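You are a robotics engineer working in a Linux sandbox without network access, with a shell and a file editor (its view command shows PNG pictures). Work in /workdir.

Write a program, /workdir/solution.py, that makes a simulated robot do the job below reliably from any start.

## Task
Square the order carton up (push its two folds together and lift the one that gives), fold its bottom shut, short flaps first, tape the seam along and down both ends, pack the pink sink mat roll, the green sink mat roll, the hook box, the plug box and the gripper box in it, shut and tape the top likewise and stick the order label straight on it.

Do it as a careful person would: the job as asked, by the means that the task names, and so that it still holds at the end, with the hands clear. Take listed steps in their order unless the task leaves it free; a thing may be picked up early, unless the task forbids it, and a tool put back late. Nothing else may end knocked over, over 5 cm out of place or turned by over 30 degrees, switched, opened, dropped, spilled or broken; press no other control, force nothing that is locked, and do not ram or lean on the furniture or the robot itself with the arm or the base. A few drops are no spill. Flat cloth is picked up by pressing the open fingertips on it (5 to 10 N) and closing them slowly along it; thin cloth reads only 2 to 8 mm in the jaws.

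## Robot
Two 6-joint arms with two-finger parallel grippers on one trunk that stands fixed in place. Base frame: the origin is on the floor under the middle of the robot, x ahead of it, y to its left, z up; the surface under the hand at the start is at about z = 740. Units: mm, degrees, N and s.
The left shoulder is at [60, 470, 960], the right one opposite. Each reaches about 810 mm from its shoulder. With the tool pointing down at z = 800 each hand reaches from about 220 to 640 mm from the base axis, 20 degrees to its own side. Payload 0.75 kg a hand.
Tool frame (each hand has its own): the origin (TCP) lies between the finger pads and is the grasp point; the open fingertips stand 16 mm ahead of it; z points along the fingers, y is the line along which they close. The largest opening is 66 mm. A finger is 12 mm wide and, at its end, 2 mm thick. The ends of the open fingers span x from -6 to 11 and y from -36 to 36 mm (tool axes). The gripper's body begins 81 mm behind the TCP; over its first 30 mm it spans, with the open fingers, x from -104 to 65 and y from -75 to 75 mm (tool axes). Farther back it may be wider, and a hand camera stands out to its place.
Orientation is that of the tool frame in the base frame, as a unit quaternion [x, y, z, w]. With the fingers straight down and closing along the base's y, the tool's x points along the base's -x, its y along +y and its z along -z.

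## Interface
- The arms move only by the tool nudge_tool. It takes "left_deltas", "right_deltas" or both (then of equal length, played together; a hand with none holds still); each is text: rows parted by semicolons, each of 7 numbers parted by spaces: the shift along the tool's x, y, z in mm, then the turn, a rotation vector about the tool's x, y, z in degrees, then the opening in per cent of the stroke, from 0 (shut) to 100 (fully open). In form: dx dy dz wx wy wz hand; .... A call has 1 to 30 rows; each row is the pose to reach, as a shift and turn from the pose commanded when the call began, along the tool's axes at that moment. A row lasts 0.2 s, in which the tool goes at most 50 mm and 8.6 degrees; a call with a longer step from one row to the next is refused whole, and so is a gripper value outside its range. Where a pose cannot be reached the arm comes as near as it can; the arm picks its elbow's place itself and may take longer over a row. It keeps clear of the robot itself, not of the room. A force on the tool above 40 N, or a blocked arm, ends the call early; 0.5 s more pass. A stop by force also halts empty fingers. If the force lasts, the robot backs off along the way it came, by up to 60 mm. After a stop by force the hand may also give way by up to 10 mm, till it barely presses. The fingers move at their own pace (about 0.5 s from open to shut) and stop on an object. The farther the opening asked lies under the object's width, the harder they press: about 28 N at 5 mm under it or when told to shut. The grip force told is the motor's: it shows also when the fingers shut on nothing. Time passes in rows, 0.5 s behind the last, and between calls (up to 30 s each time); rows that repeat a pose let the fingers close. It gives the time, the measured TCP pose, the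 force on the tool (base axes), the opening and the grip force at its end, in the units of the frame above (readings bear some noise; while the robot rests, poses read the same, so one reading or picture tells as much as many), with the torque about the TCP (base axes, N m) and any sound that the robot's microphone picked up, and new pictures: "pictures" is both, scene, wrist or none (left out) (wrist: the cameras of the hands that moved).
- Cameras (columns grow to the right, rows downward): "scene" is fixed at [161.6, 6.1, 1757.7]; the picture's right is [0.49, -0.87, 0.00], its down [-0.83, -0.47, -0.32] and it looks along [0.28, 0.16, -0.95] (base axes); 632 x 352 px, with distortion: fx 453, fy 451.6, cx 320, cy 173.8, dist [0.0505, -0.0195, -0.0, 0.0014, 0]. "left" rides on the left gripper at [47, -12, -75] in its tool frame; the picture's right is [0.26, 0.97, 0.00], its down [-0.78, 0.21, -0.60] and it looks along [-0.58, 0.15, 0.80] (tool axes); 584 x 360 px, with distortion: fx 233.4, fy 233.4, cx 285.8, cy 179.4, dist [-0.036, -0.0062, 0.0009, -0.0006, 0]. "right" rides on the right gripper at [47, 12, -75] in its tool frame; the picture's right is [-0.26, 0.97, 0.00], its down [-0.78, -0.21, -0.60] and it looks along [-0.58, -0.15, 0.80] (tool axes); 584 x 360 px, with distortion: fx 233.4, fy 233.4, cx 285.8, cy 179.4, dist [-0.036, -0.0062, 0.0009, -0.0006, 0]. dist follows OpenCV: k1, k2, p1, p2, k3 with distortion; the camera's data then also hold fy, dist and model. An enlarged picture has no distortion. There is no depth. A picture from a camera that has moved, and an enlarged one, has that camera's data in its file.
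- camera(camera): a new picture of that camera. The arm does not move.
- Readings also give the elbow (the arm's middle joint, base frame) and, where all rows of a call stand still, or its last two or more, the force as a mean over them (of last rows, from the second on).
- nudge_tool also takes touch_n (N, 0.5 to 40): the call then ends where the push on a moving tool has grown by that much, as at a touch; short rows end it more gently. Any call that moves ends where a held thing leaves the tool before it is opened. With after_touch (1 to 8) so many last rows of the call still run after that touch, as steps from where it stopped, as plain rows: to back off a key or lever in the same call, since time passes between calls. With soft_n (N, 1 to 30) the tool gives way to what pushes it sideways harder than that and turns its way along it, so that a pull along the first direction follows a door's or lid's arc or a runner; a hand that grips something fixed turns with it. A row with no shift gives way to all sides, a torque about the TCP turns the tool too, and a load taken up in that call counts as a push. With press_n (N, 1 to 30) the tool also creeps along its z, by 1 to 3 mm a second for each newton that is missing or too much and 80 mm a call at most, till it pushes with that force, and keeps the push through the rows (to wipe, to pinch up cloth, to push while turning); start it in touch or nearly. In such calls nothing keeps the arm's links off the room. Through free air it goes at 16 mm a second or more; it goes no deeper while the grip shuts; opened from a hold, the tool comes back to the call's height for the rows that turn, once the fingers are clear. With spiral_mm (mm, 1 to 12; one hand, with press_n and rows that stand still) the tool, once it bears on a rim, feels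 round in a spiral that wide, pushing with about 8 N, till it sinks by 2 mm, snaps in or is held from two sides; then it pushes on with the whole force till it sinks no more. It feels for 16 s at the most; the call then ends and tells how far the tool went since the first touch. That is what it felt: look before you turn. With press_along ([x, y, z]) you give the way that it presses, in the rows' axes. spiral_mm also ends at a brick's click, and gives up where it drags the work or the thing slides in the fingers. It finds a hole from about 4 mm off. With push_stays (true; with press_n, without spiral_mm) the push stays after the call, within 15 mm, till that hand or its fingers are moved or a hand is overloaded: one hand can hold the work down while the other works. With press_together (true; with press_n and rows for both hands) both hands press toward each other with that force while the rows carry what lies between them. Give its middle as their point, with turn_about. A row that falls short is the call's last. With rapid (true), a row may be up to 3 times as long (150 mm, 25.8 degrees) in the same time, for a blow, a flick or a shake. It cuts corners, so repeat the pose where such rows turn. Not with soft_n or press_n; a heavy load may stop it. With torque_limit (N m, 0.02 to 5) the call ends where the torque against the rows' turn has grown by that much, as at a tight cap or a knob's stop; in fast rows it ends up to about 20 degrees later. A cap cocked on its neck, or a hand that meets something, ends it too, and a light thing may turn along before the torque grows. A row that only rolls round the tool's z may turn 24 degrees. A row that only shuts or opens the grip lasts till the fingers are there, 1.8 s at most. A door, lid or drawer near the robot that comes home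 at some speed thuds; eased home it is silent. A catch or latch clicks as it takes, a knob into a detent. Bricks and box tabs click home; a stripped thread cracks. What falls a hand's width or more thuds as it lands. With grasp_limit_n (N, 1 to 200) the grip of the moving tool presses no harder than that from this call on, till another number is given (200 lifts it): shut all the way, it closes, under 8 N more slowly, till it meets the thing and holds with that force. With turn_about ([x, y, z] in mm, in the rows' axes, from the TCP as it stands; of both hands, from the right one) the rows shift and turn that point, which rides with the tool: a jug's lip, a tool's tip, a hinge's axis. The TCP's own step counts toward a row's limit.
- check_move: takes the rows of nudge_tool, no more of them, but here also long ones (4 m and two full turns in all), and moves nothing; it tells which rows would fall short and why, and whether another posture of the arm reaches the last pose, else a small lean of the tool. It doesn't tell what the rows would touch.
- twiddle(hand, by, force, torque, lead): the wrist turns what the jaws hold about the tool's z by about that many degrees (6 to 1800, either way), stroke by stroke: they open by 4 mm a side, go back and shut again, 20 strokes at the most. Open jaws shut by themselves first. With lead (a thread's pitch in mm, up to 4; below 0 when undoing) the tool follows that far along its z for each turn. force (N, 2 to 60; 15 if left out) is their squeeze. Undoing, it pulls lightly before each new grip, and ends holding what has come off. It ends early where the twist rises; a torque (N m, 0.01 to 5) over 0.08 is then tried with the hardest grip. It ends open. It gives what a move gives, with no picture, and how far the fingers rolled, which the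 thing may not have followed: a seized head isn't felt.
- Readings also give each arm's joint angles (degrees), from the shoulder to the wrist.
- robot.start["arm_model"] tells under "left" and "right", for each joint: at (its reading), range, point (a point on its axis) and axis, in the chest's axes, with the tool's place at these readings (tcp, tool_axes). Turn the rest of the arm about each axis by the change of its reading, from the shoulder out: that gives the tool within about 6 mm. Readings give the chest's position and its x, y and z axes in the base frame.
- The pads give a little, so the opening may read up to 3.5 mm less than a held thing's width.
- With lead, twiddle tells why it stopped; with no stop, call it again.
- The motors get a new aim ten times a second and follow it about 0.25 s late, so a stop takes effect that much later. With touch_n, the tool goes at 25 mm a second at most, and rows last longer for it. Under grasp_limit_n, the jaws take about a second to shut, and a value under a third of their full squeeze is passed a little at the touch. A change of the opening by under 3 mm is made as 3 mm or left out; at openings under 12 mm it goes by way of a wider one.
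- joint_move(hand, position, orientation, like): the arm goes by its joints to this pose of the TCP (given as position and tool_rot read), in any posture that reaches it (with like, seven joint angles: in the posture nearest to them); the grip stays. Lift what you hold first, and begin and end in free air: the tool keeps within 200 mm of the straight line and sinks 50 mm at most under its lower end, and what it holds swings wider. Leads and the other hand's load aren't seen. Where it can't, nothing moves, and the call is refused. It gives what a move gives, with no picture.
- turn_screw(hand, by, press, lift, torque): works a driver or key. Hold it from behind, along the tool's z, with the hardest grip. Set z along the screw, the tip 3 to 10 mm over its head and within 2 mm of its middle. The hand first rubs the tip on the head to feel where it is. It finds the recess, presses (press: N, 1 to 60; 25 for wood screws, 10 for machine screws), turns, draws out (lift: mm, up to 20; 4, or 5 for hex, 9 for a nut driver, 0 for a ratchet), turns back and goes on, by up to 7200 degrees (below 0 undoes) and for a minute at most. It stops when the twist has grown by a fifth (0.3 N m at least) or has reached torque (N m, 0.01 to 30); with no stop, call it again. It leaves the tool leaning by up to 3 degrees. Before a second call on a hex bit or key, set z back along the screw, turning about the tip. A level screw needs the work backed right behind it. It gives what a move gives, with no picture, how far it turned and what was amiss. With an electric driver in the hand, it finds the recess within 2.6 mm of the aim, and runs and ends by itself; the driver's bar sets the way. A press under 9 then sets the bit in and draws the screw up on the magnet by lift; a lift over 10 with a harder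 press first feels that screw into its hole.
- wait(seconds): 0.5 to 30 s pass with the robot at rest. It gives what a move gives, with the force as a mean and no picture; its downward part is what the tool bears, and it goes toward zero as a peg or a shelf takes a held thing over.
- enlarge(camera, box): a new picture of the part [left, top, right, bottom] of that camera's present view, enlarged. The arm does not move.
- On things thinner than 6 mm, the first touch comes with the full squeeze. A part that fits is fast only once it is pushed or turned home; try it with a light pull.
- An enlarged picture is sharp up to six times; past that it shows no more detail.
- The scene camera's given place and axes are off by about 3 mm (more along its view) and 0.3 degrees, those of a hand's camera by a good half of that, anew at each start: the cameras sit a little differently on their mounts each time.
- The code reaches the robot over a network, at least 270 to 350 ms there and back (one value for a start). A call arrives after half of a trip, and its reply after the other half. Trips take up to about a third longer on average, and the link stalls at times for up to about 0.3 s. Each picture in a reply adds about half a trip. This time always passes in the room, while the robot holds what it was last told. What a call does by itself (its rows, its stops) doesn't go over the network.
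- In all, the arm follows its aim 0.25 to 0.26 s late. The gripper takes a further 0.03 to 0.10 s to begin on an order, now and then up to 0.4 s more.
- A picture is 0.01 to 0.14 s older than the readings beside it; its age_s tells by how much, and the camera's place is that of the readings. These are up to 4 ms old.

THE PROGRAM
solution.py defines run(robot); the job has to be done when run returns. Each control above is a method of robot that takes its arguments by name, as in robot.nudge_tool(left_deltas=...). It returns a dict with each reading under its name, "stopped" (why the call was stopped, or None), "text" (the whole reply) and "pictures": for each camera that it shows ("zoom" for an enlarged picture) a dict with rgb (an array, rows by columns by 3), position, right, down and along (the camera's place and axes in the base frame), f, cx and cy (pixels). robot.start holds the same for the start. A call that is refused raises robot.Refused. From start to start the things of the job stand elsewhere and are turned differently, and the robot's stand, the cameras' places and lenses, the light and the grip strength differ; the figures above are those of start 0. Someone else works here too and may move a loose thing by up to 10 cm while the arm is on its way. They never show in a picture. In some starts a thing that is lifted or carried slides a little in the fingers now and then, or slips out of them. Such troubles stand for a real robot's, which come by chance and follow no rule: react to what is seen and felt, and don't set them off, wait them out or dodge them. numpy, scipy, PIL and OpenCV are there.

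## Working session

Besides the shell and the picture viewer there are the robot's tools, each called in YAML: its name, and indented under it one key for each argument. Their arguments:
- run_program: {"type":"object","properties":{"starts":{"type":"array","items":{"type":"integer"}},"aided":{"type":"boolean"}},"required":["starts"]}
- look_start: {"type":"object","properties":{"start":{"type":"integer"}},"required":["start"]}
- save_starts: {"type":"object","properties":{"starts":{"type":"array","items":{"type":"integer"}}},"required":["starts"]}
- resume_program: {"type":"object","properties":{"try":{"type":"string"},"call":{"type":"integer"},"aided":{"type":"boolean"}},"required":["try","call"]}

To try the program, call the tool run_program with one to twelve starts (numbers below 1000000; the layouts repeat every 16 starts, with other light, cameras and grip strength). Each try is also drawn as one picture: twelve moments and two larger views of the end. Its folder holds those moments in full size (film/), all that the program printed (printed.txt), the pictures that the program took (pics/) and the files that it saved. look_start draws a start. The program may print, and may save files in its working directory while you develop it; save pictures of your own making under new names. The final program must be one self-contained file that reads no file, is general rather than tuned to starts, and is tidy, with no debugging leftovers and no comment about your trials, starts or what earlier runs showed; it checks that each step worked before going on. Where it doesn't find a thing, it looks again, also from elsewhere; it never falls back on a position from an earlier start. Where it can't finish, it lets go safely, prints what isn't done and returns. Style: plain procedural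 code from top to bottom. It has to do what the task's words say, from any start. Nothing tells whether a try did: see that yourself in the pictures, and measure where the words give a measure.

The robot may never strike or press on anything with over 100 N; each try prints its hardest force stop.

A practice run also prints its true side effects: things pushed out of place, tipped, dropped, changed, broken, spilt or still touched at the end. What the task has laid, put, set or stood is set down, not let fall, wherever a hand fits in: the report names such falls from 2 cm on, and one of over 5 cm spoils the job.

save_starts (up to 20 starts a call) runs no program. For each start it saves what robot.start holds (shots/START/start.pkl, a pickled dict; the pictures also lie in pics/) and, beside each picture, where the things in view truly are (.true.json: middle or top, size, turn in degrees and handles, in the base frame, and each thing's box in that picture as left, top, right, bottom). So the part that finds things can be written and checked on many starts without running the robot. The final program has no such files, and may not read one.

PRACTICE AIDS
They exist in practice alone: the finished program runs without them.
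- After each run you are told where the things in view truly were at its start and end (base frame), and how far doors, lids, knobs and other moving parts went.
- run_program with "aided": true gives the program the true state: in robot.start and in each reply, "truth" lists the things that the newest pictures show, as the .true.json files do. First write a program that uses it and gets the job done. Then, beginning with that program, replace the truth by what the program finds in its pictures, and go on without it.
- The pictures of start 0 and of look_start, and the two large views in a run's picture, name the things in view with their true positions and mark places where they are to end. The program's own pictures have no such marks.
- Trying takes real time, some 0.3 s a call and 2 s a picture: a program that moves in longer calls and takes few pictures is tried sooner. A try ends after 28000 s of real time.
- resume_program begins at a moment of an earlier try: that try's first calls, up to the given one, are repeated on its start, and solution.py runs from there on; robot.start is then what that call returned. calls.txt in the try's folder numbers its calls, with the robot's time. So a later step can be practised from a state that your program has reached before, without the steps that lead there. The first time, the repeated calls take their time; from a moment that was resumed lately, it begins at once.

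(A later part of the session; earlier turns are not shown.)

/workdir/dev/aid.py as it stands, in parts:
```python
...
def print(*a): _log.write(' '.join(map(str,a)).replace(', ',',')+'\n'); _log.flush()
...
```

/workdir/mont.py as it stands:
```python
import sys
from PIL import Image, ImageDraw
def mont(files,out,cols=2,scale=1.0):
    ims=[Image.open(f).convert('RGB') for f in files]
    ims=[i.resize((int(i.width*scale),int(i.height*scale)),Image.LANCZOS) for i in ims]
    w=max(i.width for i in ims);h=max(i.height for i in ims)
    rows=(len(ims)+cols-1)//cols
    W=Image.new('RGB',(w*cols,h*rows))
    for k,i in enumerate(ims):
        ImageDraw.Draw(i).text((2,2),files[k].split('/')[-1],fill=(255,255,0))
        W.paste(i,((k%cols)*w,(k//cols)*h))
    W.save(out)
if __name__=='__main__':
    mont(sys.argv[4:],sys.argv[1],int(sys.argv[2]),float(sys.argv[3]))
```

```bash
cd /workdir && cat dev/see.py dev/things.py dev/final.py dev/head.py
```

```text
# ---------------------------------------------------------------- seeing

def project(cam, points):
    d = A(points) - cam['position']
    depth = np.maximum(d @ cam['along'], 1)
    x, y = d @ cam['right'] / depth, d @ cam['down'] / depth
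    k1, k2, p1, p2, k3 = cam.get('dist', [0] * 5)
    r2 = np.minimum(x * x + y * y, 4)
    s = 1 + r2 * (k1 + r2 * (k2 + r2 * k3))
    x, y = x * s + 2 * p1 * x * y + p2 * (r2 + 2 * x * x), y * s + p1 * (r2 + 2 * y * y) + 2 * p2 * x * y
    return np.stack([cam['cx'] + cam['f'] * x, cam['cy'] + cam.get('fy', cam['f']) * y], -1)


def rays(cam, pixels):
    K = A([[cam['f'], 0, cam['cx']], [0, cam.get('fy', cam['f']), cam['cy']], [0, 0, 1]])
    xy = cv2.undistortPoints(A(pixels).reshape(-1, 1, 2), K, A(cam.get('dist', [0] * 5))).reshape(-1, 2)
    return xy[:, :1] * cam['right'] + xy[:, 1:] * cam['down'] + cam['along']


def at_height(cam, pixels, z):
    d = rays(cam, pixels)
    return cam['position'] + d * ((z - cam['position'][2]) / d[:, 2])[:, None]


def moved(cam, d, about):
    R = spin(d[3:])
    return {**cam, 'position': about + d[:3] + R @ (cam['position'] - about),
            **{k: R @ cam[k] for k in ('right', 'down', 'along')}}


def righted(cam, errors):
    """A picture with its camera's true place, given the errors of its mount and of its arm's joints."""
    if cam['name'] == 'scene':
        return moved(cam, errors['scene'], cam['position'])
    (p, R), e = cam['tool'], errors[cam['name']]
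    return moved(moved(cam, np.r_[R @ e[6:9], R @ e[9:]], cam['position']), cam['sway'] @ e[:6], p)


def solid(centre, axes, *size):
    return A(centre), axes, A(size) / 2


def arm_solids(hand, p, R, opening):
    """An arm as blocks, a little too large: they hide what lies behind them."""
    _, axes, joints = arm(hand, p, R)
    out = [solid(p + R @ A(1, side * (opening + thick - 4) / 2, z), R, wide, thick, length)
           for z, length, wide, thick in ((7, 22, 34, 14), (-15, 22, 48, 25), (-50, 48, 64, 36)) for side in (-1, 1)]
    out += [solid(p + R @ A(0, 0, -90), R, 64, 168, 40), solid(p + R @ A(-20, 0, -112), R, 190, 64, 72),
            solid(p + R @ A(0, 0, -170), R, 96, 96, 140)]
    upper, fore = (frame(b - a, axes[1]) for a, b in (joints[1:3], joints[2:4]))
    return out + [solid(joints[1], upper, 120, 100, 130), solid((joints[1] + joints[2]) / 2, upper, 56, 70, UPPER_ARM),
                  solid(joints[2] + 40 * fore[:, 2], fore, 110, 90, 200),
                  solid(joints[3] - 80 * fore[:, 2], fore, 62, 62, 220)]


def robot_solids():
    return [block for h in HANDS for block in arm_solids(h, *pose(h), width(h))]


def with_arrays(cam):
    return {**cam, **{k: A(cam[k]) for k in ('position', 'right', 'down', 'along')}}


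def picture(name, point=None, radius=None):
    """A picture from a camera; the scene camera's may be enlarged to show that far round a point."""
    if point is None:
        cam = S['robot'].camera(camera=name)['pictures'][name]
    else:
        lens = S['lens']
        rows, columns = lens['rgb'].shape[:2]
        half = np.minimum(lens['f'] * radius / norm(point - lens['position']), rows / 2) * A(columns / rows, 1)
        middle = np.clip(project(lens, point), half, A(columns, rows) - half)
        box = np.r_[middle - half, middle + half].round().astype(int).tolist()
        cam = S['robot'].enlarge(camera=name, box=box)['pictures']['zoom']
    cam = {**with_arrays(cam), 'name': name, 'hiding': robot_solids()}
    if name in HANDS:
        cam.update(tool=reading(name), sway=sway(name, *reading(name)))
    return cam


def balanced(cam):
    return {**cam, 'rgb': (cam['rgb'] * S['gains'][cam['name']]).astype(np.float32)}


def view(name, *where):
    """A picture with its camera's true place, in even colours."""
    return balanced(righted(picture(name, *where), S['errors']))


def first_hit(cam, pixels, solids):
    """For each pixel, the number of the solid that shows there, or -1."""
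    d = rays(cam, pixels)
    nearest, which = np.full(len(d), np.inf), np.full(len(d), -1)
    for k, (centre, axes, half) in enumerate(solids):
        origin, way = (cam['position'] - centre) @ axes, d @ axes + 1e-12
        a, b = (-half - origin) / way, (half - origin) / way
        enters = np.minimum(a, b).max(1)
        hit = (enters < np.maximum(a, b).min(1)) & (enters > 0) & (enters < nearest)
        nearest[hit], which[hit] = enters[hit], k
    return which


def in_picture(cam, pixels):
    return ((pixels > 4) & (pixels < A(cam['rgb'].shape[1::-1]) - 5)).all(-1)


def edge_points(solids, spacing):
    """Points along the edges: their solid's number, place and direction in its axes."""
    out = []
    for k, (_, _, half) in enumerate(solids):
        for i in np.flatnonzero(half > 3):
            count = int(max(2, 2 * half[i] // spacing))
            out += [(k, *(half * np.roll([(2 * t + 1) / count - 1, a, b], i)), *np.eye(3)[i])
                    for t in range(count) for a in (-1, 1) for b in (-1, 1)]
    out = A(out)
    return out[:, 0].astype(int), out[:, 1:4], out[:, 4:]


def placed(solids, which, local):
    centres, axes = A([s[0] for s in solids]), A([s[1] for s in solids])
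    return centres[which] + np.einsum('nij,nj->ni', axes[which], local)


def outline(cam, solids, points):
    """The edge points that lie on the outline in this picture, with their pixels and outward normals."""
    which, local, along = points
    pixels = project(cam, placed(solids, which, local))
    tangent = project(cam, placed(solids, which, local + along)) - pixels
    normal = tangent[:, ::-1] * A(1, -1) / (np.linalg.norm(tangent, axis=1, keepdims=True) + 1e-9)
    a, b = (first_hit(cam, pixels + s * normal, solids + cam['hiding']) for s in (-0.3, 0.3))
    normal[a < 0] *= -1
    good = ((a < 0) != (b < 0)) & (np.maximum(a, b) < len(solids))
    good &= in_picture(cam, pixels)
    return np.flatnonzero(good), pixels[good], normal[good]


def sample(image, pixels):
    pixels = pixels.astype(np.float32)
    return cv2.remap(image, pixels[..., 0], pixels[..., 1], cv2.INTER_LINEAR, borderMode=cv2.BORDER_REPLICATE)


def find_edges(rgb, tinted, pixels, normal, span):
    """How far along each normal the thing's colour ends, and whether it clearly does.

    Within a short span a sharp change counts too, since the floor has the colour of cardboard.
    """
    if not len(pixels):
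        return np.zeros(0), np.zeros(0, bool)
    steps = np.arange(-span - 4, span + 5)
    line = pixels[:, None] + steps[:, None] * normal[:, None]
    mask, colours = sample(tinted, line), sample(rgb, line)
    within, beyond = (mask[:, :-6] + mask[:, 1:-5]) / 2, (mask[:, 5:-1] + mask[:, 6:]) / 2
    change = np.linalg.norm(colours[:, 2:] - colours[:, :-2], axis=2)
    sharp = (span <= 5) & (within > 0.45) & (change[:, 2:-2] > 0.16 * np.linalg.norm(colours[:, 1:-5], axis=2))
    score = np.where((within - beyond > 0.45) | sharp, change[:, 2:-2], 0) * np.exp(-(steps[3:-3] / span) ** 2)
    best, rows = score[:, 1:-1].argmax(1) + 3, np.arange(len(pixels))
    before, peak, after = (change[rows, best + k] for k in (-1, 0, 1))
    shift = np.clip(0.5 * (after - before) / np.maximum(2 * peak - before - after, 1e-6), -1, 1)
    return steps[best + 1] + shift, score[rows, best - 2] > 0


def fit(model, guess, spread, tint, spans=(30, 20, 10, 5, 3), spacing=12):
    """Fit model(x) = (solids, pictures) to the outlines in the pictures.

    Gives x and, for each picture, how many outline points were found in place and how many should show.
    """
    x, spread = A(guess), A(spread)
    solids, cams = model(x)
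    points = edge_points(solids, spacing)
    images = [(cam['rgb'].astype(np.float32), tint(cam['rgb']).astype(np.float32)) for cam in cams]
    for span in spans:
        solids, cams = model(x)
        marks = []
        for cam, image in zip(cams, images):
            chosen, pixels, normal = outline(cam, solids, points)
            offset, clear = find_edges(*image, pixels, normal, span)
            marks.append((chosen[clear], (pixels + offset[:, None] * normal)[clear], normal[clear], len(chosen)))

        def gaps(x):
            solids, cams = model(x)
            P = placed(solids, *points[:2])
            return [((project(cam, P[k]) - edge) * normal).sum(1) for cam, (k, edge, normal, _) in zip(cams, marks)]

        r = np.concatenate(gaps(x))
        J = np.column_stack([(np.concatenate(gaps(x + 0.01 * d)) - r) / 0.01 for d in np.diag(spread)])
        step = np.zeros(len(x))
        for scale in np.geomspace(span, span / 5, 8):
            weight = 1 / (1 + ((r + J @ step) / scale) ** 2) ** 2 / (span / 2) ** 2
            step = -np.linalg.solve(J.T * weight @ J + np.eye(len(x)), J.T * weight @ r + (x - guess) / spread)
        x = x + step * spread
    return x, A([((abs(g) < 2).sum(), m[3]) for g, m in zip(gaps(x), marks)])


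def share(found):
    """The share of an outline that a fit has found; a short outline counts for less."""
    return found[:, 0].sum() / (found[:, 1].sum() + 20)


def tinted(hue, within, least, most=1.01, bright=0.1):
    """A test for pixels of about this hue whose saturation lies between two bounds."""
    def test(rgb):
        smooth = cv2.GaussianBlur(rgb.astype(np.float32) / 255, (0, 0), 0.6)
        h, s, v = cv2.split(cv2.cvtColor(smooth, cv2.COLOR_RGB2HSV))
        return (abs(wrap(h - hue)) <= within) & (s >= least) & (s < most) & (v > bright)
    return test


def pale(rgb):
    """Pixels that are about white: less blue than the table, and less yellow than cardboard."""
    r, g, b = cv2.split(cv2.GaussianBlur(rgb.astype(np.float32), (0, 0), 0.6))
    return (b < 1.06 * r) & (b > 0.68 * r) & (abs(2 * g - r - b) < 0.16 * g) & (g > 90)


CARDBOARD = tinted(30, 13, 0.27, 0.75)


def blobs(cam, tint, z):
    """Patches of a colour, cut at several levels of brightness, as rectangles at height z: (centre, sides, yaw)."""
    out, chosen = [], tint(cam['rgb'])
    for level in (0, 90, 130, 175, 235, 310):
        mask = (chosen & (cam['rgb'].max(2) > level)).astype(np.uint8)
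        mask = cv2.morphologyEx(cv2.medianBlur(mask, 3), cv2.MORPH_OPEN, np.ones((3, 3)))
        for rim in cv2.findContours(mask, cv2.RETR_EXTERNAL, cv2.CHAIN_APPROX_SIMPLE)[0]:
            centre, (a, b), yaw = cv2.minAreaRect(at_height(cam, rim, z)[:, :2].astype(np.float32))
            out.append((A(centre), A(max(a, b), min(a, b)), wrap(yaw + 90 * (a < b), 180)))
    return out


# ---------------------------------------------------------------- the goods, the tape gun and the label

GUN_HUB, GUN_HANDLE = A(-105.5, 60, 27), A(-227, 33, 0)  # from the roller, as the gun lies

# For each thing: a colour, and the size and middle height of what shows in it (of the gun, its hub).
# The boxes and the gun are looked for on the right, the rolls and the label on the left.
THINGS = {
    'pink sink mat roll': (tinted(-6, 20, 0.15, 0.62), A(200, 37.5, 37.5), 20),
    'green sink mat roll': (tinted(114, 34, 0.13), A(200, 37.5, 37.5), 20),
    'hook box': (tinted(174, 19, 0.14), A(80, 45, 35), 17.5),
    'plug box': (tinted(47, 11, 0.33), A(50, 50, 35), 17.5),
    'gripper box': (pale, A(70, 40, 30), 15),
    'tape gun': (tinted(3, 11, 0.4), A(71, 71, 1), 56),
    'label': (pale, A(114, 76, 1), 74.5),
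}


def drum(centre, axes, diameter, length):
    """A cylinder along the third axis, as a prism of six blocks."""
    return [solid(centre, axes @ turn(Z, a), diameter * 0.99, diameter * 0.265, length) for a in range(0, 180, 30)]


def shape(name, x, y, yaw):
    _, size, height = THINGS[name]
    centre, axes = A(x, y, TABLE + height), turn(Z, yaw)
    if name == 'tape gun':
        return drum(centre, axes, *size[1:]) + [solid(centre + axes @ (GUN_HANDLE - GUN_HUB), axes, 126, 22, 30)]
    if 'roll' in name:
        return drum(centre, axes @ frame(X, Z), size[1], size[0])
    return [solid(centre, axes, *size)]


def candidates(name, cam):
    """Where this picture has patches of the thing's colour and about its size, the likeliest first."""
    tint, size, height = THINGS[name]
    side, out = 1 if 'roll' in name or name == 'label' else -1, []
    patches = sorted(blobs(cam, tint, TABLE + height), key=lambda patch: norm(patch[1] - size[:2] - size[2] / 4))
    for centre, sides, yaw in patches:
        fitting = (sides > 0.4 * size[:2]).all() and (sides < size[:2] + 12 + 1.8 * size[2]).all()
        on_its_side = 220 < centre[0] < 800 and -80 < side * centre[1] < 600
        if fitting and on_its_side and all(norm(centre - other[:2]) > 15 for other in out):
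            out.append(A(*centre, yaw))
    return out[:4]


def recognise(name, cam, guess, turns=(0,), least=0.55):
    """The thing's place (x, y, yaw), if this share of its outline fits the picture near the guess."""
    cam = {**cam, 'hiding': cam['hiding'] + S['panels']}
    fits = [fit(lambda x: (shape(name, *x), [cam]), guess + A(0, 0, more), (15, 15, 15), THINGS[name][0],
                spans=(25, 15, 8, 4, 3), spacing=6) for more in turns]
    place, ((found, shown),) = max(fits, key=lambda f: f[1][0, 0])
    T('recognise', name, cam['name'], f1(place), found, shown, SEEN(name, cam, guess, turns))
    return place if found > max(15, least * shown) else None


def search(name, cam, least=0.6):
    turns = range(0, 360, 20) if name == 'tape gun' else (0, -10, 10) if 'roll' in name else range(0, 180, 30)
    for guess in candidates(name, cam):
        radius = 200 if name == 'tape gun' else 120
        close = view('scene', A(*guess[:2], TABLE + 30), radius) if cam['name'] == 'scene' else cam
        place = recognise(name, close, guess, turns, least)
        if place is not None:
            return place
    return None


def find(name, hand):
    """Look for a thing with the scene camera and, failing that, with a hand's camera from several places."""
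    side = SIDE[hand]
    for least in (0.6, 0.45):
        place = search(name, view('scene', A(450, 330 * side, TABLE), 330), least)
        for x, y, heading in ((420, 300, -80), (290, 300, 0), (440, 200, 60), (500, 330, 0), (350, 330, -110)):
            if place is None:
                go(hand, up(at(hand), max(0, 990 - at(hand)[0][2])))
                go(hand, *swing(hand, (A(x, side * y, 990), turn(Z, side * heading) @ DOWN)), hold=2)
                place = search(name, view(hand), least)
        if place is not None:
            return place
        park(hand)
    raise Trouble(f'the {name} was not found')


def hover(name, hand, over):
    """Bring the hand down to over(place, rise), looking at the thing on the way; begin anew if it has moved."""
    def sighted():
        for camera in ('scene', hand) if name == 'label' else (hand, 'scene'):
            cam = view(hand) if camera == hand else view('scene', A(*place[:2], TABLE + 50), 120)
            seen = recognise(name, cam, place, least=least)
            if seen is not None:
                return seen
        return None

    place = find(name, hand)
    for least in (0.55, 0.55, 0.45, 0.4):
        for rise in (120, 45):
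            go(hand, *swing(hand, over(place, rise)), step=40, fix=1)
            seen = sighted()
            T('note', 'hover', rise, WHERE(name))
            if seen is None or norm(seen - place) > 12:
                break
            place = seen
        else:
            return place
        go(hand, over(place, 120))
        place = seen if seen is not None else search(name, view(hand))
        if place is None:
            park(hand)
            place = find(name, hand)
    raise Trouble(f'the {name} could not be made out from close by')


# ---------------------------------------------------------------- the job

def seal():
    """Shut the upper end, short flaps first, and tape it."""
    spread()
    shut_short()
    hold_short()
    shut_long()
    tape()


def let_go():
    """Put the tape gun back if it is held, open the fingers and lift both hands clear."""
    S['loads']['left'].clear()
    withdraw('left')
    if 'gun' in S['loads']['right'] and holds_gun():
        bear('right')
        go('right', up(at('right'), max(0, hinge_height() + 40 - roller()[2])), step=10, give=0)
        put_gun_back()
    S['loads']['right'].clear()
    withdraw('right')


def run(robot):
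    begin(robot)
    steps = [('find the carton', calibrate), ('square the carton up', square_up), ('stand it bottom up', stand_up),
             ('shut and tape the bottom', seal), ('turn the carton over', turn_over), ('pack the goods', pack),
             ('shut and tape the top', seal), ('stick the label on', stick_label)]
    for k, (name, step) in enumerate(steps):
        try:
            step()
        except (Trouble, robot.Refused) as trouble:
            print(f'Stopped, as {trouble}. Not done: ' + '; '.join(left for left, _ in steps[k:]) + '.')
            with contextlib.suppress(Trouble, robot.Refused):
                let_go()
            return
        print(f'Done: {name}.')
"""Pack an order: open the carton, shut and tape its bottom, fill it, shut and tape its top, and label it.

Things are found by fitting their outlines to the cameras' pictures. The arms are soft, so their sag, friction
and joint errors are modelled and made up for. Units are mm, degrees and N; a pose is (position, axes[, opening]).
"""
```

```bash
cd /workdir && cat dev/off.py /tmp/re_.py /tmp/reg.py c.sh mk.py; ls runs | tail -30; ls /tmp/S_*
```

```text
import pickle,sys,os,glob,json,time
os.chdir('/tmp')
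for f in ('core','see','carton'): exec(compile(open(f'/workdir/dev/{f}.py').read(),f,'exec'))
np.set_printoptions(precision=2,suppress=True,linewidth=200)
S['shoulder']={h:A(60,470*SIDE[h],960) for h in HANDS}
S['errors']={'scene':np.zeros(6),'left':np.zeros(12),'right':np.zeros(12)}
def fake(**p):
    r=S.setdefault('reply',{})
    for h,v in p.items(): r.update({h+'_position':v[0],h+'_tool_rot':Rotation.from_matrix(v[1]).as_quat(),h+'_gripper_width':66})
def draw(cam,solids,sc=1,col=(0,255,0),im=None):
    if im is None: im=cv2.resize(cam['rgb'],None,fx=sc,fy=sc,interpolation=cv2.INTER_CUBIC)
    for u in outline(cam,solids,edge_points(solids,8))[1]: cv2.circle(im,tuple(int(v) for v in ((u+.5)*sc-.5)*16),12,col,-1,cv2.LINE_AA,4)
    return im
def show(ims,cols=3,name='m'):
    H=max(i.shape[0] for i in ims); W=max(i.shape[1] for i in ims); out=np.zeros((H*-(-len(ims)//cols),W*cols,3),np.uint8)
    for k,i in enumerate(ims): out[k//cols*H:k//cols*H+i.shape[0],k%cols*W:k%cols*W+i.shape[1]]=i
    cv2.imwrite(f'/workdir/pics/{name}.png',out[...,::-1])
for f in ('calib','things','open_up','close','tape','pack','label'): exec(compile(open(f'/workdir/dev/{f}.py').read(),f,'exec'))
def T(*a,**k): pass
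def state(run,ck='1'):
    S.update(pickle.load(open(f'/workdir/runs/{run}/ck_{ck}.pkl','rb')))
def load(run,file,width=66):
    j=json.load(open(f'/workdir/runs/{run}/pics/{file}.json')); name=file.split('_')[1].replace('zoom','scene')
    cam={**j,'name':name,'rgb':cv2.imread(f'/workdir/runs/{run}/pics/{file}.png')[...,::-1],**{k:A(j[k]) for k in ('position','right','down','along')}}
    fake(**{h:(A(250,470*SIDE[h]-25,1120),DOWN) for h in HANDS})
    if name in HANDS:
        s=SIDE[name]; M=A([unit([0.26*s,0.97,0]),unit([-.78,.21*s,-.6]),unit([-.58,.15*s,.8])])
        R=Rotation.from_matrix(A([cam['right'],cam['down'],cam['along']]).T@M).as_matrix(); p=cam['position']-R@A(47,-12*s,-75)
        fake(**{name:(p,R)}); S['reply'][name+'_gripper_width']=width; cam.update(tool=(p,R),sway=sway(name,p,R))
    cam['hiding']=robot_solids(); cam=righted(cam,S['errors'])
    return {**cam,'rgb':(cam['rgb']*S['gains'][name]).astype(np.float32)}
def u8(cam): return {**cam,'rgb':np.clip(cam['rgb'],0,255).astype(np.uint8)}
exec(open('/tmp/reg.py').read())
def restate(run):
    f=f'/tmp/S_{run}.pkl'
    if os.path.exists(f): S.update(pickle.load(open(f,'rb'))); return
    shots=survey_of(run)
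    S['gains']={n:colour_gains([c for c in shots if c['name']==n]) for n in ('scene','left','right')}
    shots=[balanced(c) for c in shots]
    errors=lambda x:{'scene': x[3:9], 'left': x[9:21], 'right': x[21:]}
    model=lambda x:(lying(*x[:3], FLAT), [righted(cam, errors(x)) for cam in shots])
    spread = np.r_[15, 15, 4, 4, 4, 6, [0.3] * 3, 2 * ([1] * 3 + [2.5] * 3 + [2] * 3 + [0.17] * 3)]
    patches = [patch for cam in shots for patch in blobs(cam, CARDBOARD, TABLE + 8)]
    patches.sort(key=lambda patch: norm(patch[1] - A(LENGTH + WIDTH, 2 * (FLAP + LONG_HINGE))))
    for centre,_,yaw in patches[:5]:
        x,found=fit(model,np.r_[centre, wrap(yaw + 90, 180), np.zeros(30)],spread,CARDBOARD,spans=(45, 35, 25, 15, 8, 4, 3, 3))
        if (found[:, 0] >= 0.5 * found[:, 1] - 5).all(): break
    S['errors']=errors(x); S['upright']=False
    pickle.dump({k:S[k] for k in ('errors','gains','upright')},open(f,'wb'))
exec(open('/workdir/dev/off.py').read())
RUNS=sorted(os.path.basename(d) for d in glob.glob('/workdir/runs/087_*'))
def raw(run,file):
    keep=S['errors'],S.get('gains'); S['errors']={'scene':np.zeros(6),'left':np.zeros(12),'right':np.zeros(12)}; S['gains']={k:np.ones(3) for k in S['errors']}
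    cam=load(run,file); S['errors'],S['gains']=keep; return cam
def survey_of(run):
    fs=[os.path.basename(f)[:-4] for f in sorted(glob.glob(f'/workdir/runs/{run}/pics/*.png'))]
    return [raw(run,f) for f in fs if not f.startswith('000')][:14]
def gains_of(run):
    sh=survey_of(run); return {n:colour_gains([c for c in sh if c['name']==n]) for n in ('scene','left','right')}
def regain(cam,old,new): return {**cam,'rgb':(cam['rgb']/old[cam['name']]*new[cam['name']]).astype(np.float32)}
#!/bin/bash
cd /workdir; cat $(for f in $(cat dev/parts) aid $1; do echo dev/$f.py; done) > solution.py
if [ -n "$2" ]; then python3 - $2 $3 >> solution.py <<'P'
import sys,glob,pickle,base64,zlib
D=glob.glob(f'runs/{sys.argv[1]}*')[0]
f=glob.glob(f'{D}/**/ck_{sys.argv[2]}.pkl',recursive=True)[0]
b=open(f,'rb').read(); t=pickle.loads(b)['time']
c=min((abs(float(l.split()[1])-t),int(l.split()[0])) for l in open(D+'/calls.txt') if 'wait' in l)
print('CK=%r'%base64.b64encode(zlib.compress(b)).decode())
print(D,'call',c[1],file=sys.stderr)
P
fi
# builds the final solution.py from dev/, without the debugging statements
import ast,sys,builtins
src=open('dev/head.py').read()+''.join(open(f'dev/{f}.py').read() for f in open('dev/parts').read().split() if f!='main')+open('dev/final.py').read()
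DEBUG={'T','LOOK','ck','flaps','snap','hcam','WALL'}
def debug(n):
    if isinstance(n,ast.Expr) and isinstance(n.value,ast.Call) and isinstance(n.value.func,ast.Name):
        f=n.value.func.id
        return f in DEBUG or (f=='print' and isinstance(n.value.args[0],ast.Constant) and n.value.args[0].value in('REACH','MISS','STOP'))
    return isinstance(n,ast.If) and not n.orelse and all(map(debug,n.body))
drop=set()
for n in ast.walk(ast.parse(src)):
    if isinstance(n,ast.stmt) and debug(n): drop|=set(range(n.lineno,n.end_lineno+1))
out=''.join(l for k,l in enumerate(src.splitlines(True),1) if k not in drop)
t=ast.parse(out); defs=set(dir(builtins))
for n in ast.walk(t):
    if isinstance(n,(ast.FunctionDef,ast.ClassDef)): defs.add(n.name)
    elif isinstance(n,ast.Name) and isinstance(n.ctx,ast.Store): defs.add(n.id)
    elif isinstance(n,ast.arg): defs.add(n.arg)
    elif isinstance(n,ast.alias): defs.add((n.asname or n.name).split('.')[0])
    elif isinstance(n,ast.ExceptHandler) and n.name: defs.add(n.name)
loads={n.id for n in ast.walk(t) if isinstance(n,ast.Name) and isinstance(n.ctx,ast.Load)}
print('undefined',loads-defs)
print('unused top',[n.name for n in t.body if isinstance(n,ast.FunctionDef) and n.name not in loads],
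      [x.id for n in t.body if isinstance(n,ast.Assign) for x in ast.walk(n) if isinstance(x,ast.Name) and isinstance(x.ctx,ast.Store) and x.id not in loads])
for f in t.body:
    if isinstance(f,ast.FunctionDef):
        ld={n.id for n in ast.walk(f) if isinstance(n,ast.Name) and isinstance(n.ctx,ast.Load)}
        un={n.id for n in ast.walk(f) if isinstance(n,ast.Name) and isinstance(n.ctx,ast.Store)}|{n.arg for n in ast.walk(f) if isinstance(n,ast.arg)}
        if un-ld-{'_'}: print('unused in',f.name,un-ld-{'_'})
open(sys.argv[1] if len(sys.argv)>1 else 'solution.py','w').write(out)
print(len(out.splitlines()),'lines;',sum(len(l)>120 for l in out.splitlines()),'long')
090_start26
090_start27
090_start39
090_start42
090_start50
091_start18
092_start17
092_start18
092_start22
092_start26
092_start28
092_start30
092_start31
092_start33
092_start37
092_start43
092_start50
092_start51
093_start100
093_start101
093_start102
093_start103
093_start104
093_start105
093_start106
093_start107
093_start96
093_start97
093_start98
093_start99
/tmp/S_093_start101.pkl
/tmp/S_093_start107.pkl
```

```bash
cd /workdir && sed -n '355,420p' runs/093_start101/calls.txt | cut -c1-170; ls runs/093_start101/pics | grep png | tail -32 | tr '\n' ' '; echo; ls runs/093_start107/pics | grep png | tail -40| tr '\n' ' '; wc -l runs/093_start107/calls.txt; cat dev/aid.py; cat dev/main.py
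```

```text
355 654.0 s nudge_tool
356 655.2 s nudge_tool
357 656.6 s nudge_tool
358 659.1 s nudge_tool
359 660.2 s nudge_tool
360 661.7 s nudge_tool
361 662.6 s nudge_tool
362 664.4 s nudge_tool
363 666.0 s nudge_tool
364 667.8 s nudge_tool
365 669.6 s nudge_tool
366 672.5 s nudge_tool
367 674.3 s nudge_tool
368 675.2 s nudge_tool
369 678.9 s nudge_tool
370 685.7 s nudge_tool
371 686.0 s camera
372 687.7 s nudge_tool
373 688.7 s nudge_tool
374 690.2 s nudge_tool
375 692.9 s nudge_tool
376 693.1 s camera
377 693.6 s enlarge
378 694.8 s nudge_tool
379 701.6 s nudge_tool
380 701.9 s camera
381 703.1 s nudge_tool
382 707.2 s nudge_tool
383 707.5 s camera
384 708.7 s nudge_tool
385 712.3 s nudge_tool
386 712.6 s camera
387 714.7 s enlarge
388 715.9 s nudge_tool
389 721.5 s nudge_tool
390 721.8 s camera
391 723.0 s nudge_tool
392 727.0 s nudge_tool
393 727.3 s camera
394 728.5 s nudge_tool
395 732.1 s nudge_tool
396 732.4 s camera
397 735.9 s nudge_tool
398 739.6 s nudge_tool
399 739.8 s camera
400 741.0 s nudge_tool
401 745.5 s nudge_tool
402 745.8 s camera
403 747.0 s nudge_tool
404 753.0 s nudge_tool
405 753.3 s enlarge
406 754.5 s nudge_tool
407 760.1 s nudge_tool
408 760.4 s camera
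409 766.2 s nudge_tool
410 767.4 s nudge_tool
411 767.7 s camera
412 768.1 s enlarge
413 769.5 s nudge_tool
414 769.8 s camera
415 772.2 s nudge_tool
416 776.8 s nudge_tool
417 777.1 s enlarge
418 778.3 s nudge_tool
419 784.0 s nudge_tool
420 784.2 s camera
449_right.png 452_zoom.png 455_right.png 458_right.png 459_zoom.png 461_right.png 465_zoom.png 468_right.png 471_right.png 474_right.png 477_right.png 480_right.png 484_zoom.png 487_right.png 490_right.png 491_zoom.png 493_right.png 496_right.png 497_zoom.png 499_right.png 502_zoom.png 505_right.png 509_right.png 512_right.png 515_right.png 518_right.png 521_zoom.png 524_right.png 527_right.png 530_right.png 534_right.png 537_right.png 
312_zoom.png 313_left.png 319_right.png 321_right.png 322_zoom.png 323_left.png 328_right.png 330_right.png 331_zoom.png 332_left.png 337_right.png 341_right.png 342_zoom.png 343_left.png 350_right.png 351_zoom.png 352_left.png 358_right.png 359_zoom.png 360_left.png 367_right.png 368_zoom.png 369_left.png 375_right.png 376_zoom.png 377_left.png 387_right.png 399_right.png 400_zoom.png 403_right.png 407_right.png 410_right.png 413_right.png 416_right.png 420_zoom.png 424_right.png 427_right.png 430_right.png 433_right.png 436_right.png 393 runs/093_start107/calls.txt

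import pickle,base64,zlib
_log=open('log.txt','w')
def print(*a): _log.write(' '.join(map(str,a)).replace(', ',',')+'\n'); _log.flush()
def f1(v): return np.round(A(v),1).tolist()
def i0(v): return np.round(v).astype(int).tolist()
class Proxy:
    def __init__(s,r): s.r=r; s.truth=r.start.get('truth',[]); s.fresh=False
    def __getattr__(s,k):
        f=getattr(s.r,k)
        if k in('start','Refused'): return f
        def call(**a):
            o=f(**a); s.fresh=bool(o.get('truth'))
            if s.fresh: s.truth=o['truth']
            if k=='nudge_tool':
                x=[l for l in o['text'].split('\n') if l.strip() and not l.startswith(('left_','right_','time_s','chest','truth','done','ran all','right joints','left joints','stops so'))]
                if x: print('   >>',' | '.join(x)[:200])
            return o
        return call
def ck(name):
    wait(0.5)
    d={k:v for k,v in S.items() if k not in('robot','reply')}; d['time']=S['reply']['time_s']
    d['lens']={**d['lens'],'rgb':np.zeros(d['lens']['rgb'].shape,np.uint8)}
    pickle.dump(d,open(f'ck_{name}.pkl','wb'))
def resume(robot):
    S.update(pickle.loads(zlib.decompress(base64.b64decode(CK)))); S['robot']=Proxy(robot); S['reply']=robot.start; S.setdefault('heard',[]); S.setdefault('gun drift',np.zeros(3))
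def snap(P=(420,0,830),w=230): return picture('scene',A(P),w)
def hcam(h): return picture(h)
def hzoom(h,P,w):
    p0,R=pose(h); s=SIDE[h]
    c=project(dict(position=p0+R@A(47,-12*s,-75),right=R@unit([0.26*s,0.97,0]),down=R@unit([-.78,.21*s,-.6]),along=R@unit([-.58,.15*s,.8]),f=233.4,cx=285.8,cy=179.4),P)
    try: return S['robot'].enlarge(camera=h,box=[int(max(0,c[0]-w)),int(max(0,c[1]-w*.6)),int(min(584,c[0]+w)),int(min(360,c[1]+w*.6))])['pictures']['zoom']
    except S['robot'].Refused as e: print(e)
def truth(): return {t['name'].replace('order carton ',''):t for t in S['robot'].truth}
def short(k): return {'left bottom flap':'LB','right bottom flap':'RB','front bottom flap':'FB','back bottom flap':'BB','left top flap':'LT','right top flap':'RT','front top flap':'FT','back top flap':'BT','left wall':'sh','right wall':'sh'}.get(k)
def told():
    Tt=truth()
    s=' '.join(f"{k}={v:.0f}" for k,v in sorted({short(k):t['now'] for k,t in Tt.items() if short(k) and 'now' in t}.items()) if abs(v)>2.5)
    if 'back wall' in Tt and 'sh=' not in s: s+=f" sh={180-Tt['back wall']['now']:.0f}"
    if 'inside' in Tt: s+=f" in{i0(Tt['inside']['top'])},{Tt['inside']['yaw']:.0f}"
    return s
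def T(tag,*more,pic=False,hands=HANDS):
    if tag in('calib','recognise','lay out','note'): return print(tag,*more)
    if pic: snap()
    s=' '.join(map(str,(tag,*more)))+f" t={S['reply'].get('time_s'):.0f}"
    for h in ([hands] if isinstance(hands,str) else hands):
        s+=f" |{h[0]} p{i0(pose(h)[0])} m{i0(miss(h))} u{i0(S['push'][h][:3])} F{i0(force(h))} w{width(h):.0f}"
    print(s,'|| '+told() if S['robot'].fresh else '')
_looks=[]
def LOOK(model,guess,spread,cams,x,found):
    print('  look',model.__name__,i0(guess),'->',f1(x[:4]),i0(x[4:]),i0(found),'||',told())
    _looks.append(dict(model=model.__name__,upright=S.get('upright'),guess=A(guess),spread=spread,x=x.copy(),truth=S['robot'].truth,cams=[{**c,'rgb':np.clip(c['rgb'],0,255).astype(np.uint8)} for c in cams]))
    pickle.dump(_looks,open('looks.pkl','wb'))
def flaps(*a): pass
def TWIST(): return 'tz%.2f/%.2f q4=%d'%(rotvec(reading('right')[1].T@S['told']['right'][1])[2]/5,A(S['reply']['right_wrist_torque'])@reading('right')[1][:,2],S['reply']['right_joint angles'][4])
_guns=[]
def PEEK(): print('peek',GUN([view('scene',roller()+S['aim']['right'][1][:,0]*90,150),view('left'),view('right')]))
def GUN(cams=None):
    if cams: _guns.append(([{**c,'rgb':np.clip(c['rgb'],0,255).astype(np.uint8)} for c in cams],pose('right'),truth(),S['seat'].copy(),S['panels'])); pickle.dump(_guns,open('gun.pkl','wb'))
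    g=truth().get('red tape gun'); p,R=pose('right')
    if not g: return 'nogun'
    return f"handle{f1(R.T@(A(g['handles'][0])-p))} centre{f1(R.T@(A(g['centre'])-p))}"
def WHERE(name):
    return [i0(t['centre']) for t in S['robot'].truth if t['name'][-8:]==name[-8:]]
def LB(): return [(i0(x['centre']),round(x['yaw']+90,1),x.get('tilt'),i0(x['foot_top_z'])) for x in S['robot'].truth if x['name']=='order label']
_walls=[]
def WALL(cam,edge,t):
    y,z=np.meshgrid(np.arange(-70,70,.7),np.arange(10,-110,-.7))
    im=sample(cam['rgb'],project(cam,edge+y[...,None]*t+z[...,None]*Z)); im=np.clip(im*(170/np.percentile(im,90)),0,255).astype(np.uint8)
    for k in range(0,110,20): cv2.line(im,(0,int((10+k)/.7)),(10,int((10+k)/.7)),(255,0,0))
    _walls.append(im); cv2.imwrite('walls.png',np.hstack(_walls)[...,::-1])
def RL():
    Tt=truth(); g=Tt.get('red tape gun'); c=Tt.get('inside')
    if not g or not c: return ''
    yaw=wrap(c['yaw'],180); M=turn(Z,yaw); cen,h=A(g['centre']),A(g['handles'][0])
    R=pose('right')[1]; d=unit(cen-h); n=R@gun_in_hand(S['seat'])[1][:,2]; n=unit(n-(n@d)*d)
    u=turn(n,-np.degrees(np.arctan2(18,88.5)))@d; v=np.cross(n,u)
    r=cen+141.5*u-51*v; top=hinge_height()+6
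    return 'true',i0(M.T@(r-A(*c['top'][:2],top))),'low',g['foot_top_z'][0]-top,'n',f1(M.T@n*57.3)[::2]
_seen=[]
def SEEN(name,cam,guess,turns):
    _seen.append((name,{**cam,'rgb':cv2.imencode('.jpg',np.clip(cam['rgb']/S['gains'][cam['name']],0,255).astype(np.uint8),[1,97])[1]},guess,turns,S['gains'][cam['name']],S['robot'].truth)); pickle.dump(_seen,open('seen.pkl','wb')); return ''
def force(hand): return A(S['reply'][hand + '_force'])


# ---------------------------------------------------------------- the job

def seal():
    spread()
    ck('s1' if S['upright'] else 's0')
    shut_short()
    hold_short()
    shut_long()
    ck('c1' if S['upright'] else 'c0')
    tape()
    ck('t1' if S['upright'] else 't0')


def let_go():
    """Put the tape gun back if it is held, open the fingers and lift both hands clear."""
    S['loads']['left'].clear()
    withdraw('left')
    if 'gun' in S['loads']['right'] and holds_gun():
        bear('right')
        go('right', up(at('right'), max(0, hinge_height() + 40 - roller()[2])), step=10, give=0)
        put_gun_back()
    S['loads']['right'].clear()
    withdraw('right')


def job(first=0):
    steps = [('calibrate', calibrate), ('square the carton up', square_up), ('stand it up', stand_up), ('shut and tape the bottom', seal),
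             ('turn it over', turn_over), ('pack the goods', pack), ('shut and tape the top', seal), ('stick the label on', stick_label)]
    for k, (name, step) in enumerate(steps):
        if k < first:
            continue
        try:
            step()
            ck(str(k + 1))
        except (Trouble, S['robot'].Refused) as trouble:
            print(f'Stopped, as {trouble}. Not done: ' + '; '.join(name for name, _ in steps[k:]) + '.')
            snap((420, 0, 830), 330); hcam('left'); hcam('right')
            with contextlib.suppress(Trouble, S['robot'].Refused):
                let_go()
            return
    print('ALL DONE')
```

```bash
cd /workdir && python3 mont.py pics/m.png 3 1 runs/093_start101/pics/{416_right,421_right,422_zoom,425_right,428_right,431_right}.png runs/093_start107/pics/{399_right,400_zoom,403_right,407_right,410_right,413_right}.png; ls runs/093_start101/pics | grep png | sed -n '/^41/,/^45/p' | tr '\n' ' '
```

```text
416_right.png 421_right.png 422_zoom.png 426_right.png 429_right.png 432_right.png 433_zoom.png 436_right.png 439_right.png 443_right.png 446_right.png 449_right.png 452_zoom.png Traceback (most recent call last):
  File "/workdir/mont.py", line 14, in <module>
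    mont(sys.argv[4:],sys.argv[1],int(sys.argv[2]),float(sys.argv[3]))
    ~~~~^^^^^^^^^^^^^^^^^^^^^^^^^^^^^^^^^^^^^^^^^^^^^^^^^^^^^^^^^^^^^^
  File "/workdir/mont.py", line 4, in mont
    ims=[Image.open(f).convert('RGB') for f in files]
         ~~~~~~~~~~^^^
    fp = builtins.open(filename, "rb")
FileNotFoundError: [Errno 2] No such file or directory: 'runs/093_start101/pics/425_right.png'
```

```bash
cd /workdir && python3 mont.py pics/m.png 3 1 runs/093_start101/pics/{416_right,421_right,422_zoom,426_right,429_right,432_right}.png runs/093_start107/pics/{399_right,400_zoom,403_right,407_right,410_right,413_right}.png
```

```text
(no output)
```

View /workdir/pics/m.png

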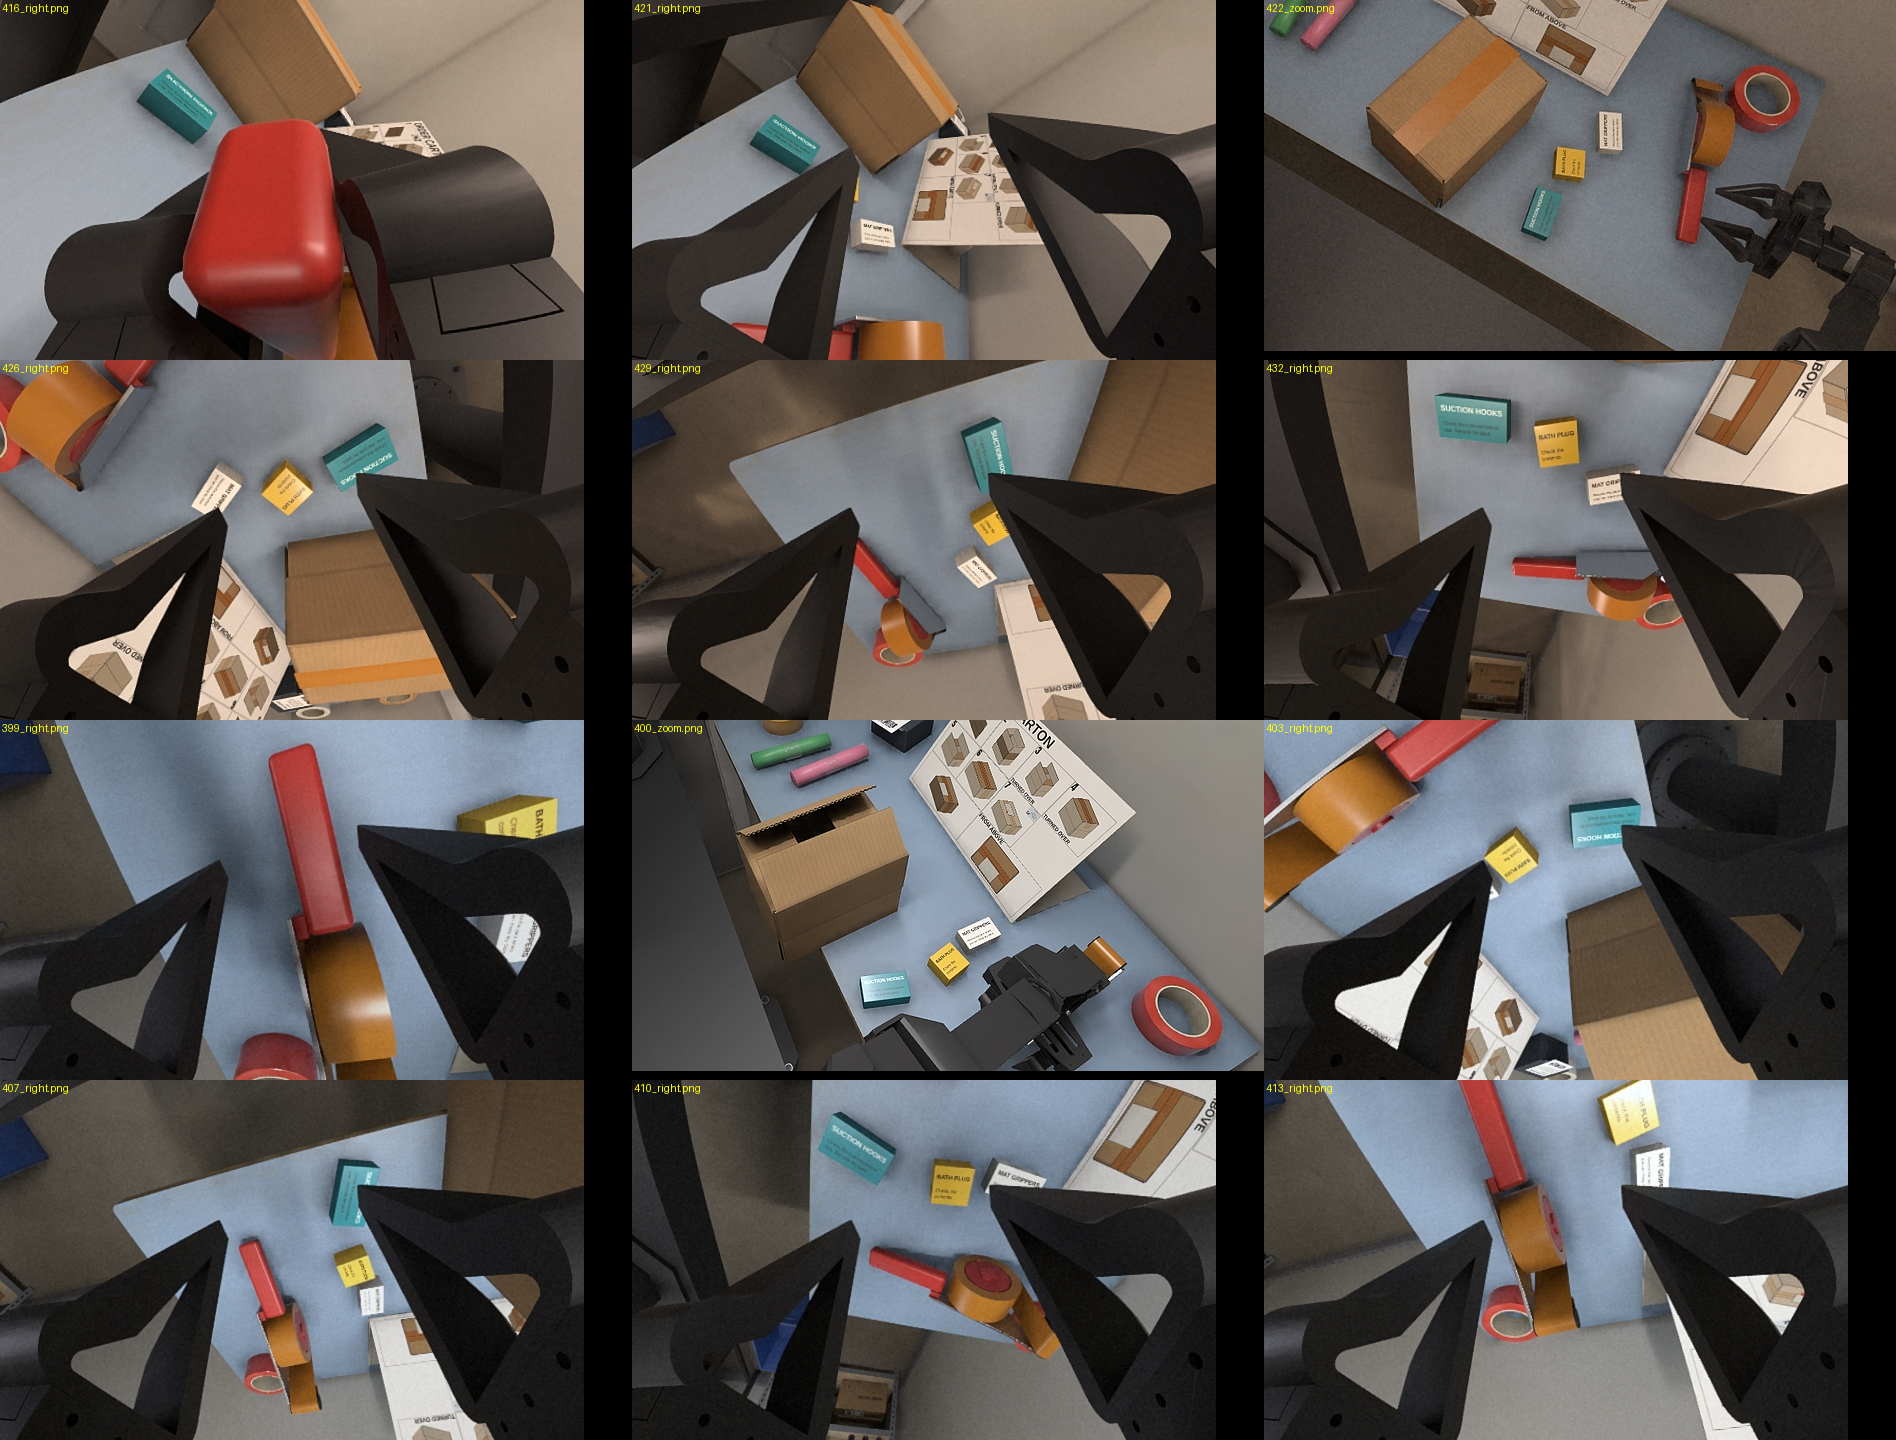

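```bash
cd /workdir && ls runs/093_start101 runs/093_start107 runs/093_start107/film; cat runs/093_start107/printed.txt | head; grep -il "tape gun" runs/093_start107/*.* runs/093_start101/*.*
```

```text
runs/093_start101:
calls.txt
film
film.png
pics
printed.txt
solution.py

runs/093_start107:
calls.txt
film
film.png
pics
printed.txt
solution.py

runs/093_start107/film:
00_0s.png
01_28s.png
02_62s.png
03_107s.png
04_134s.png
05_168s.png
06_213s.png
07_268s.png
08_337s.png
09_463s.png
10_571s.png
11_711s.png
Done: find the carton.
Done: square the carton up.
Done: stand it bottom up.
Stopped, as the tape does not take on the seam. Not done: shut and tape the bottom; turn the carton over; pack the goods; shut and tape the top; stick the label on.
runs/093_start107/solution.py
runs/093_start101/printed.txt
runs/093_start101/solution.py
```

```bash
cd /workdir && python3 - <<'P'
from PIL import Image
a=Image.open('runs/093_start107/film.png'); b=Image.open('runs/093_start101/film.png'); print(a.size)
W,H=a.size
o=Image.new('RGB',(W,H*2//2))
o.paste(a.crop((0,H//2,W,H)),(0,0)); o.paste(b.crop((0,H//2,W,H)),(0,H//2)); o.save('pics/m.png')
P
```

```text
(1280, 1000)
```

View /workdir/pics/m.png

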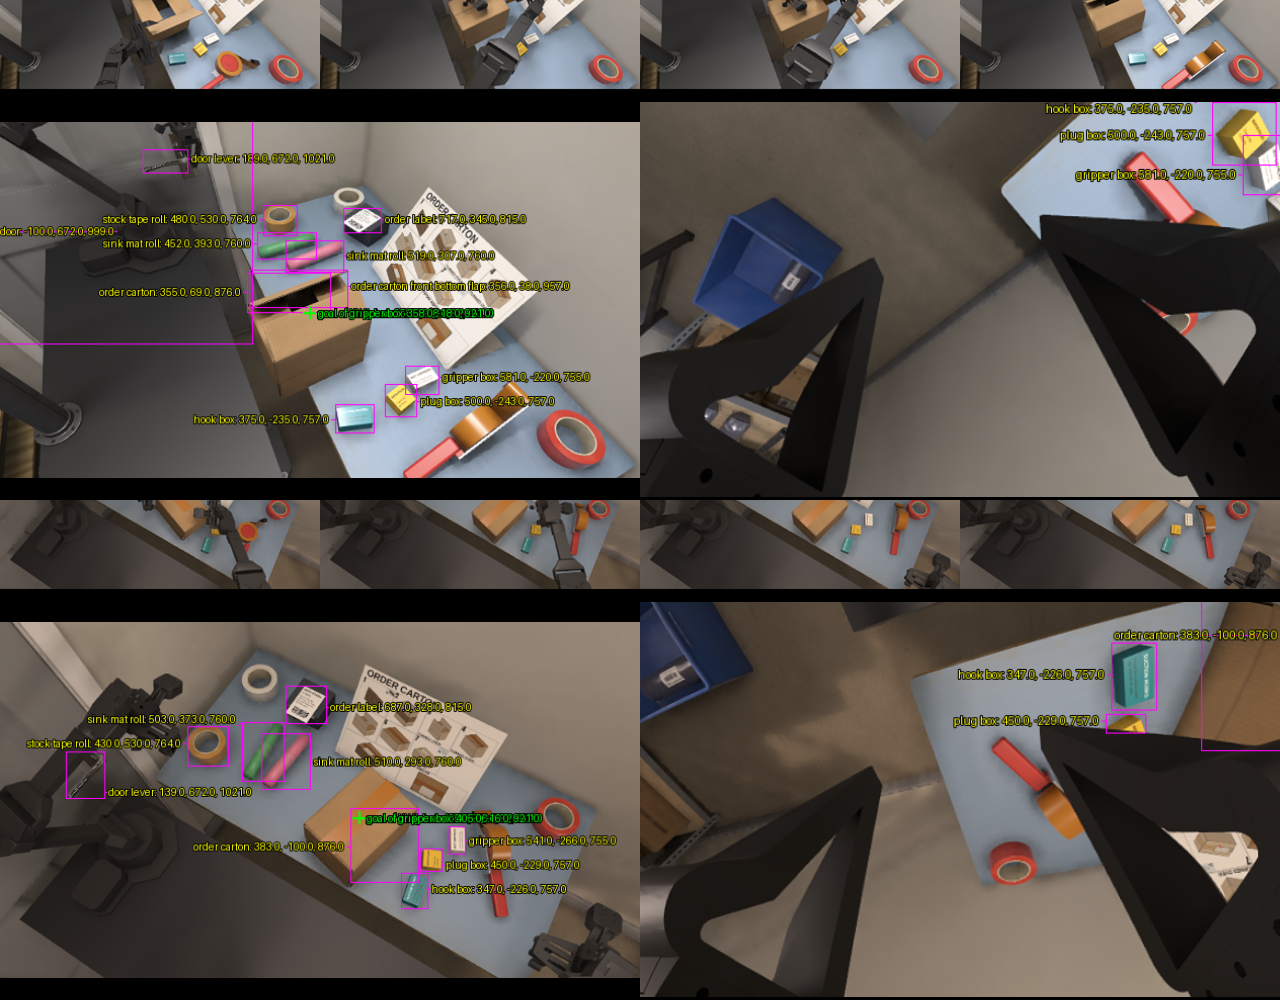

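```bash
cd /workdir && ls runs/093_start107/pics | grep png | sed -n '/^19/,/^24/p' | tr '\n' ' '; python3 mont.py pics/m.png 3 1 runs/093_start107/pics/{215_right,216_zoom,217_left,375_right,376_zoom,377_left,387_right}.png runs/093_start106/pics/$(ls runs/093_start106/pics | grep png | sed -n '/^21/,/^22/p' | grep right | head -1)
```

```text
193_zoom.png 194_zoom.png 196_zoom.png 200_right.png 203_right.png 215_right.png 216_zoom.png 217_left.png 218_right.png 222_right.png 223_zoom.png 224_left.png 227_right.png 228_zoom.png 229_left.png 234_right.png 236_right.png 237_zoom.png 238_left.png 244_right.png Traceback (most recent call last):
  File "/workdir/mont.py", line 14, in <module>
    mont(sys.argv[4:],sys.argv[1],int(sys.argv[2]),float(sys.argv[3]))
    ~~~~^^^^^^^^^^^^^^^^^^^^^^^^^^^^^^^^^^^^^^^^^^^^^^^^^^^^^^^^^^^^^^
  File "/workdir/mont.py", line 4, in mont
    ims=[Image.open(f).convert('RGB') for f in files]
         ~~~~~~~~~~^^^
    fp = builtins.open(filename, "rb")
IsADirectoryError: [Errno 21] Is a directory: 'runs/093_start106/pics/'
```

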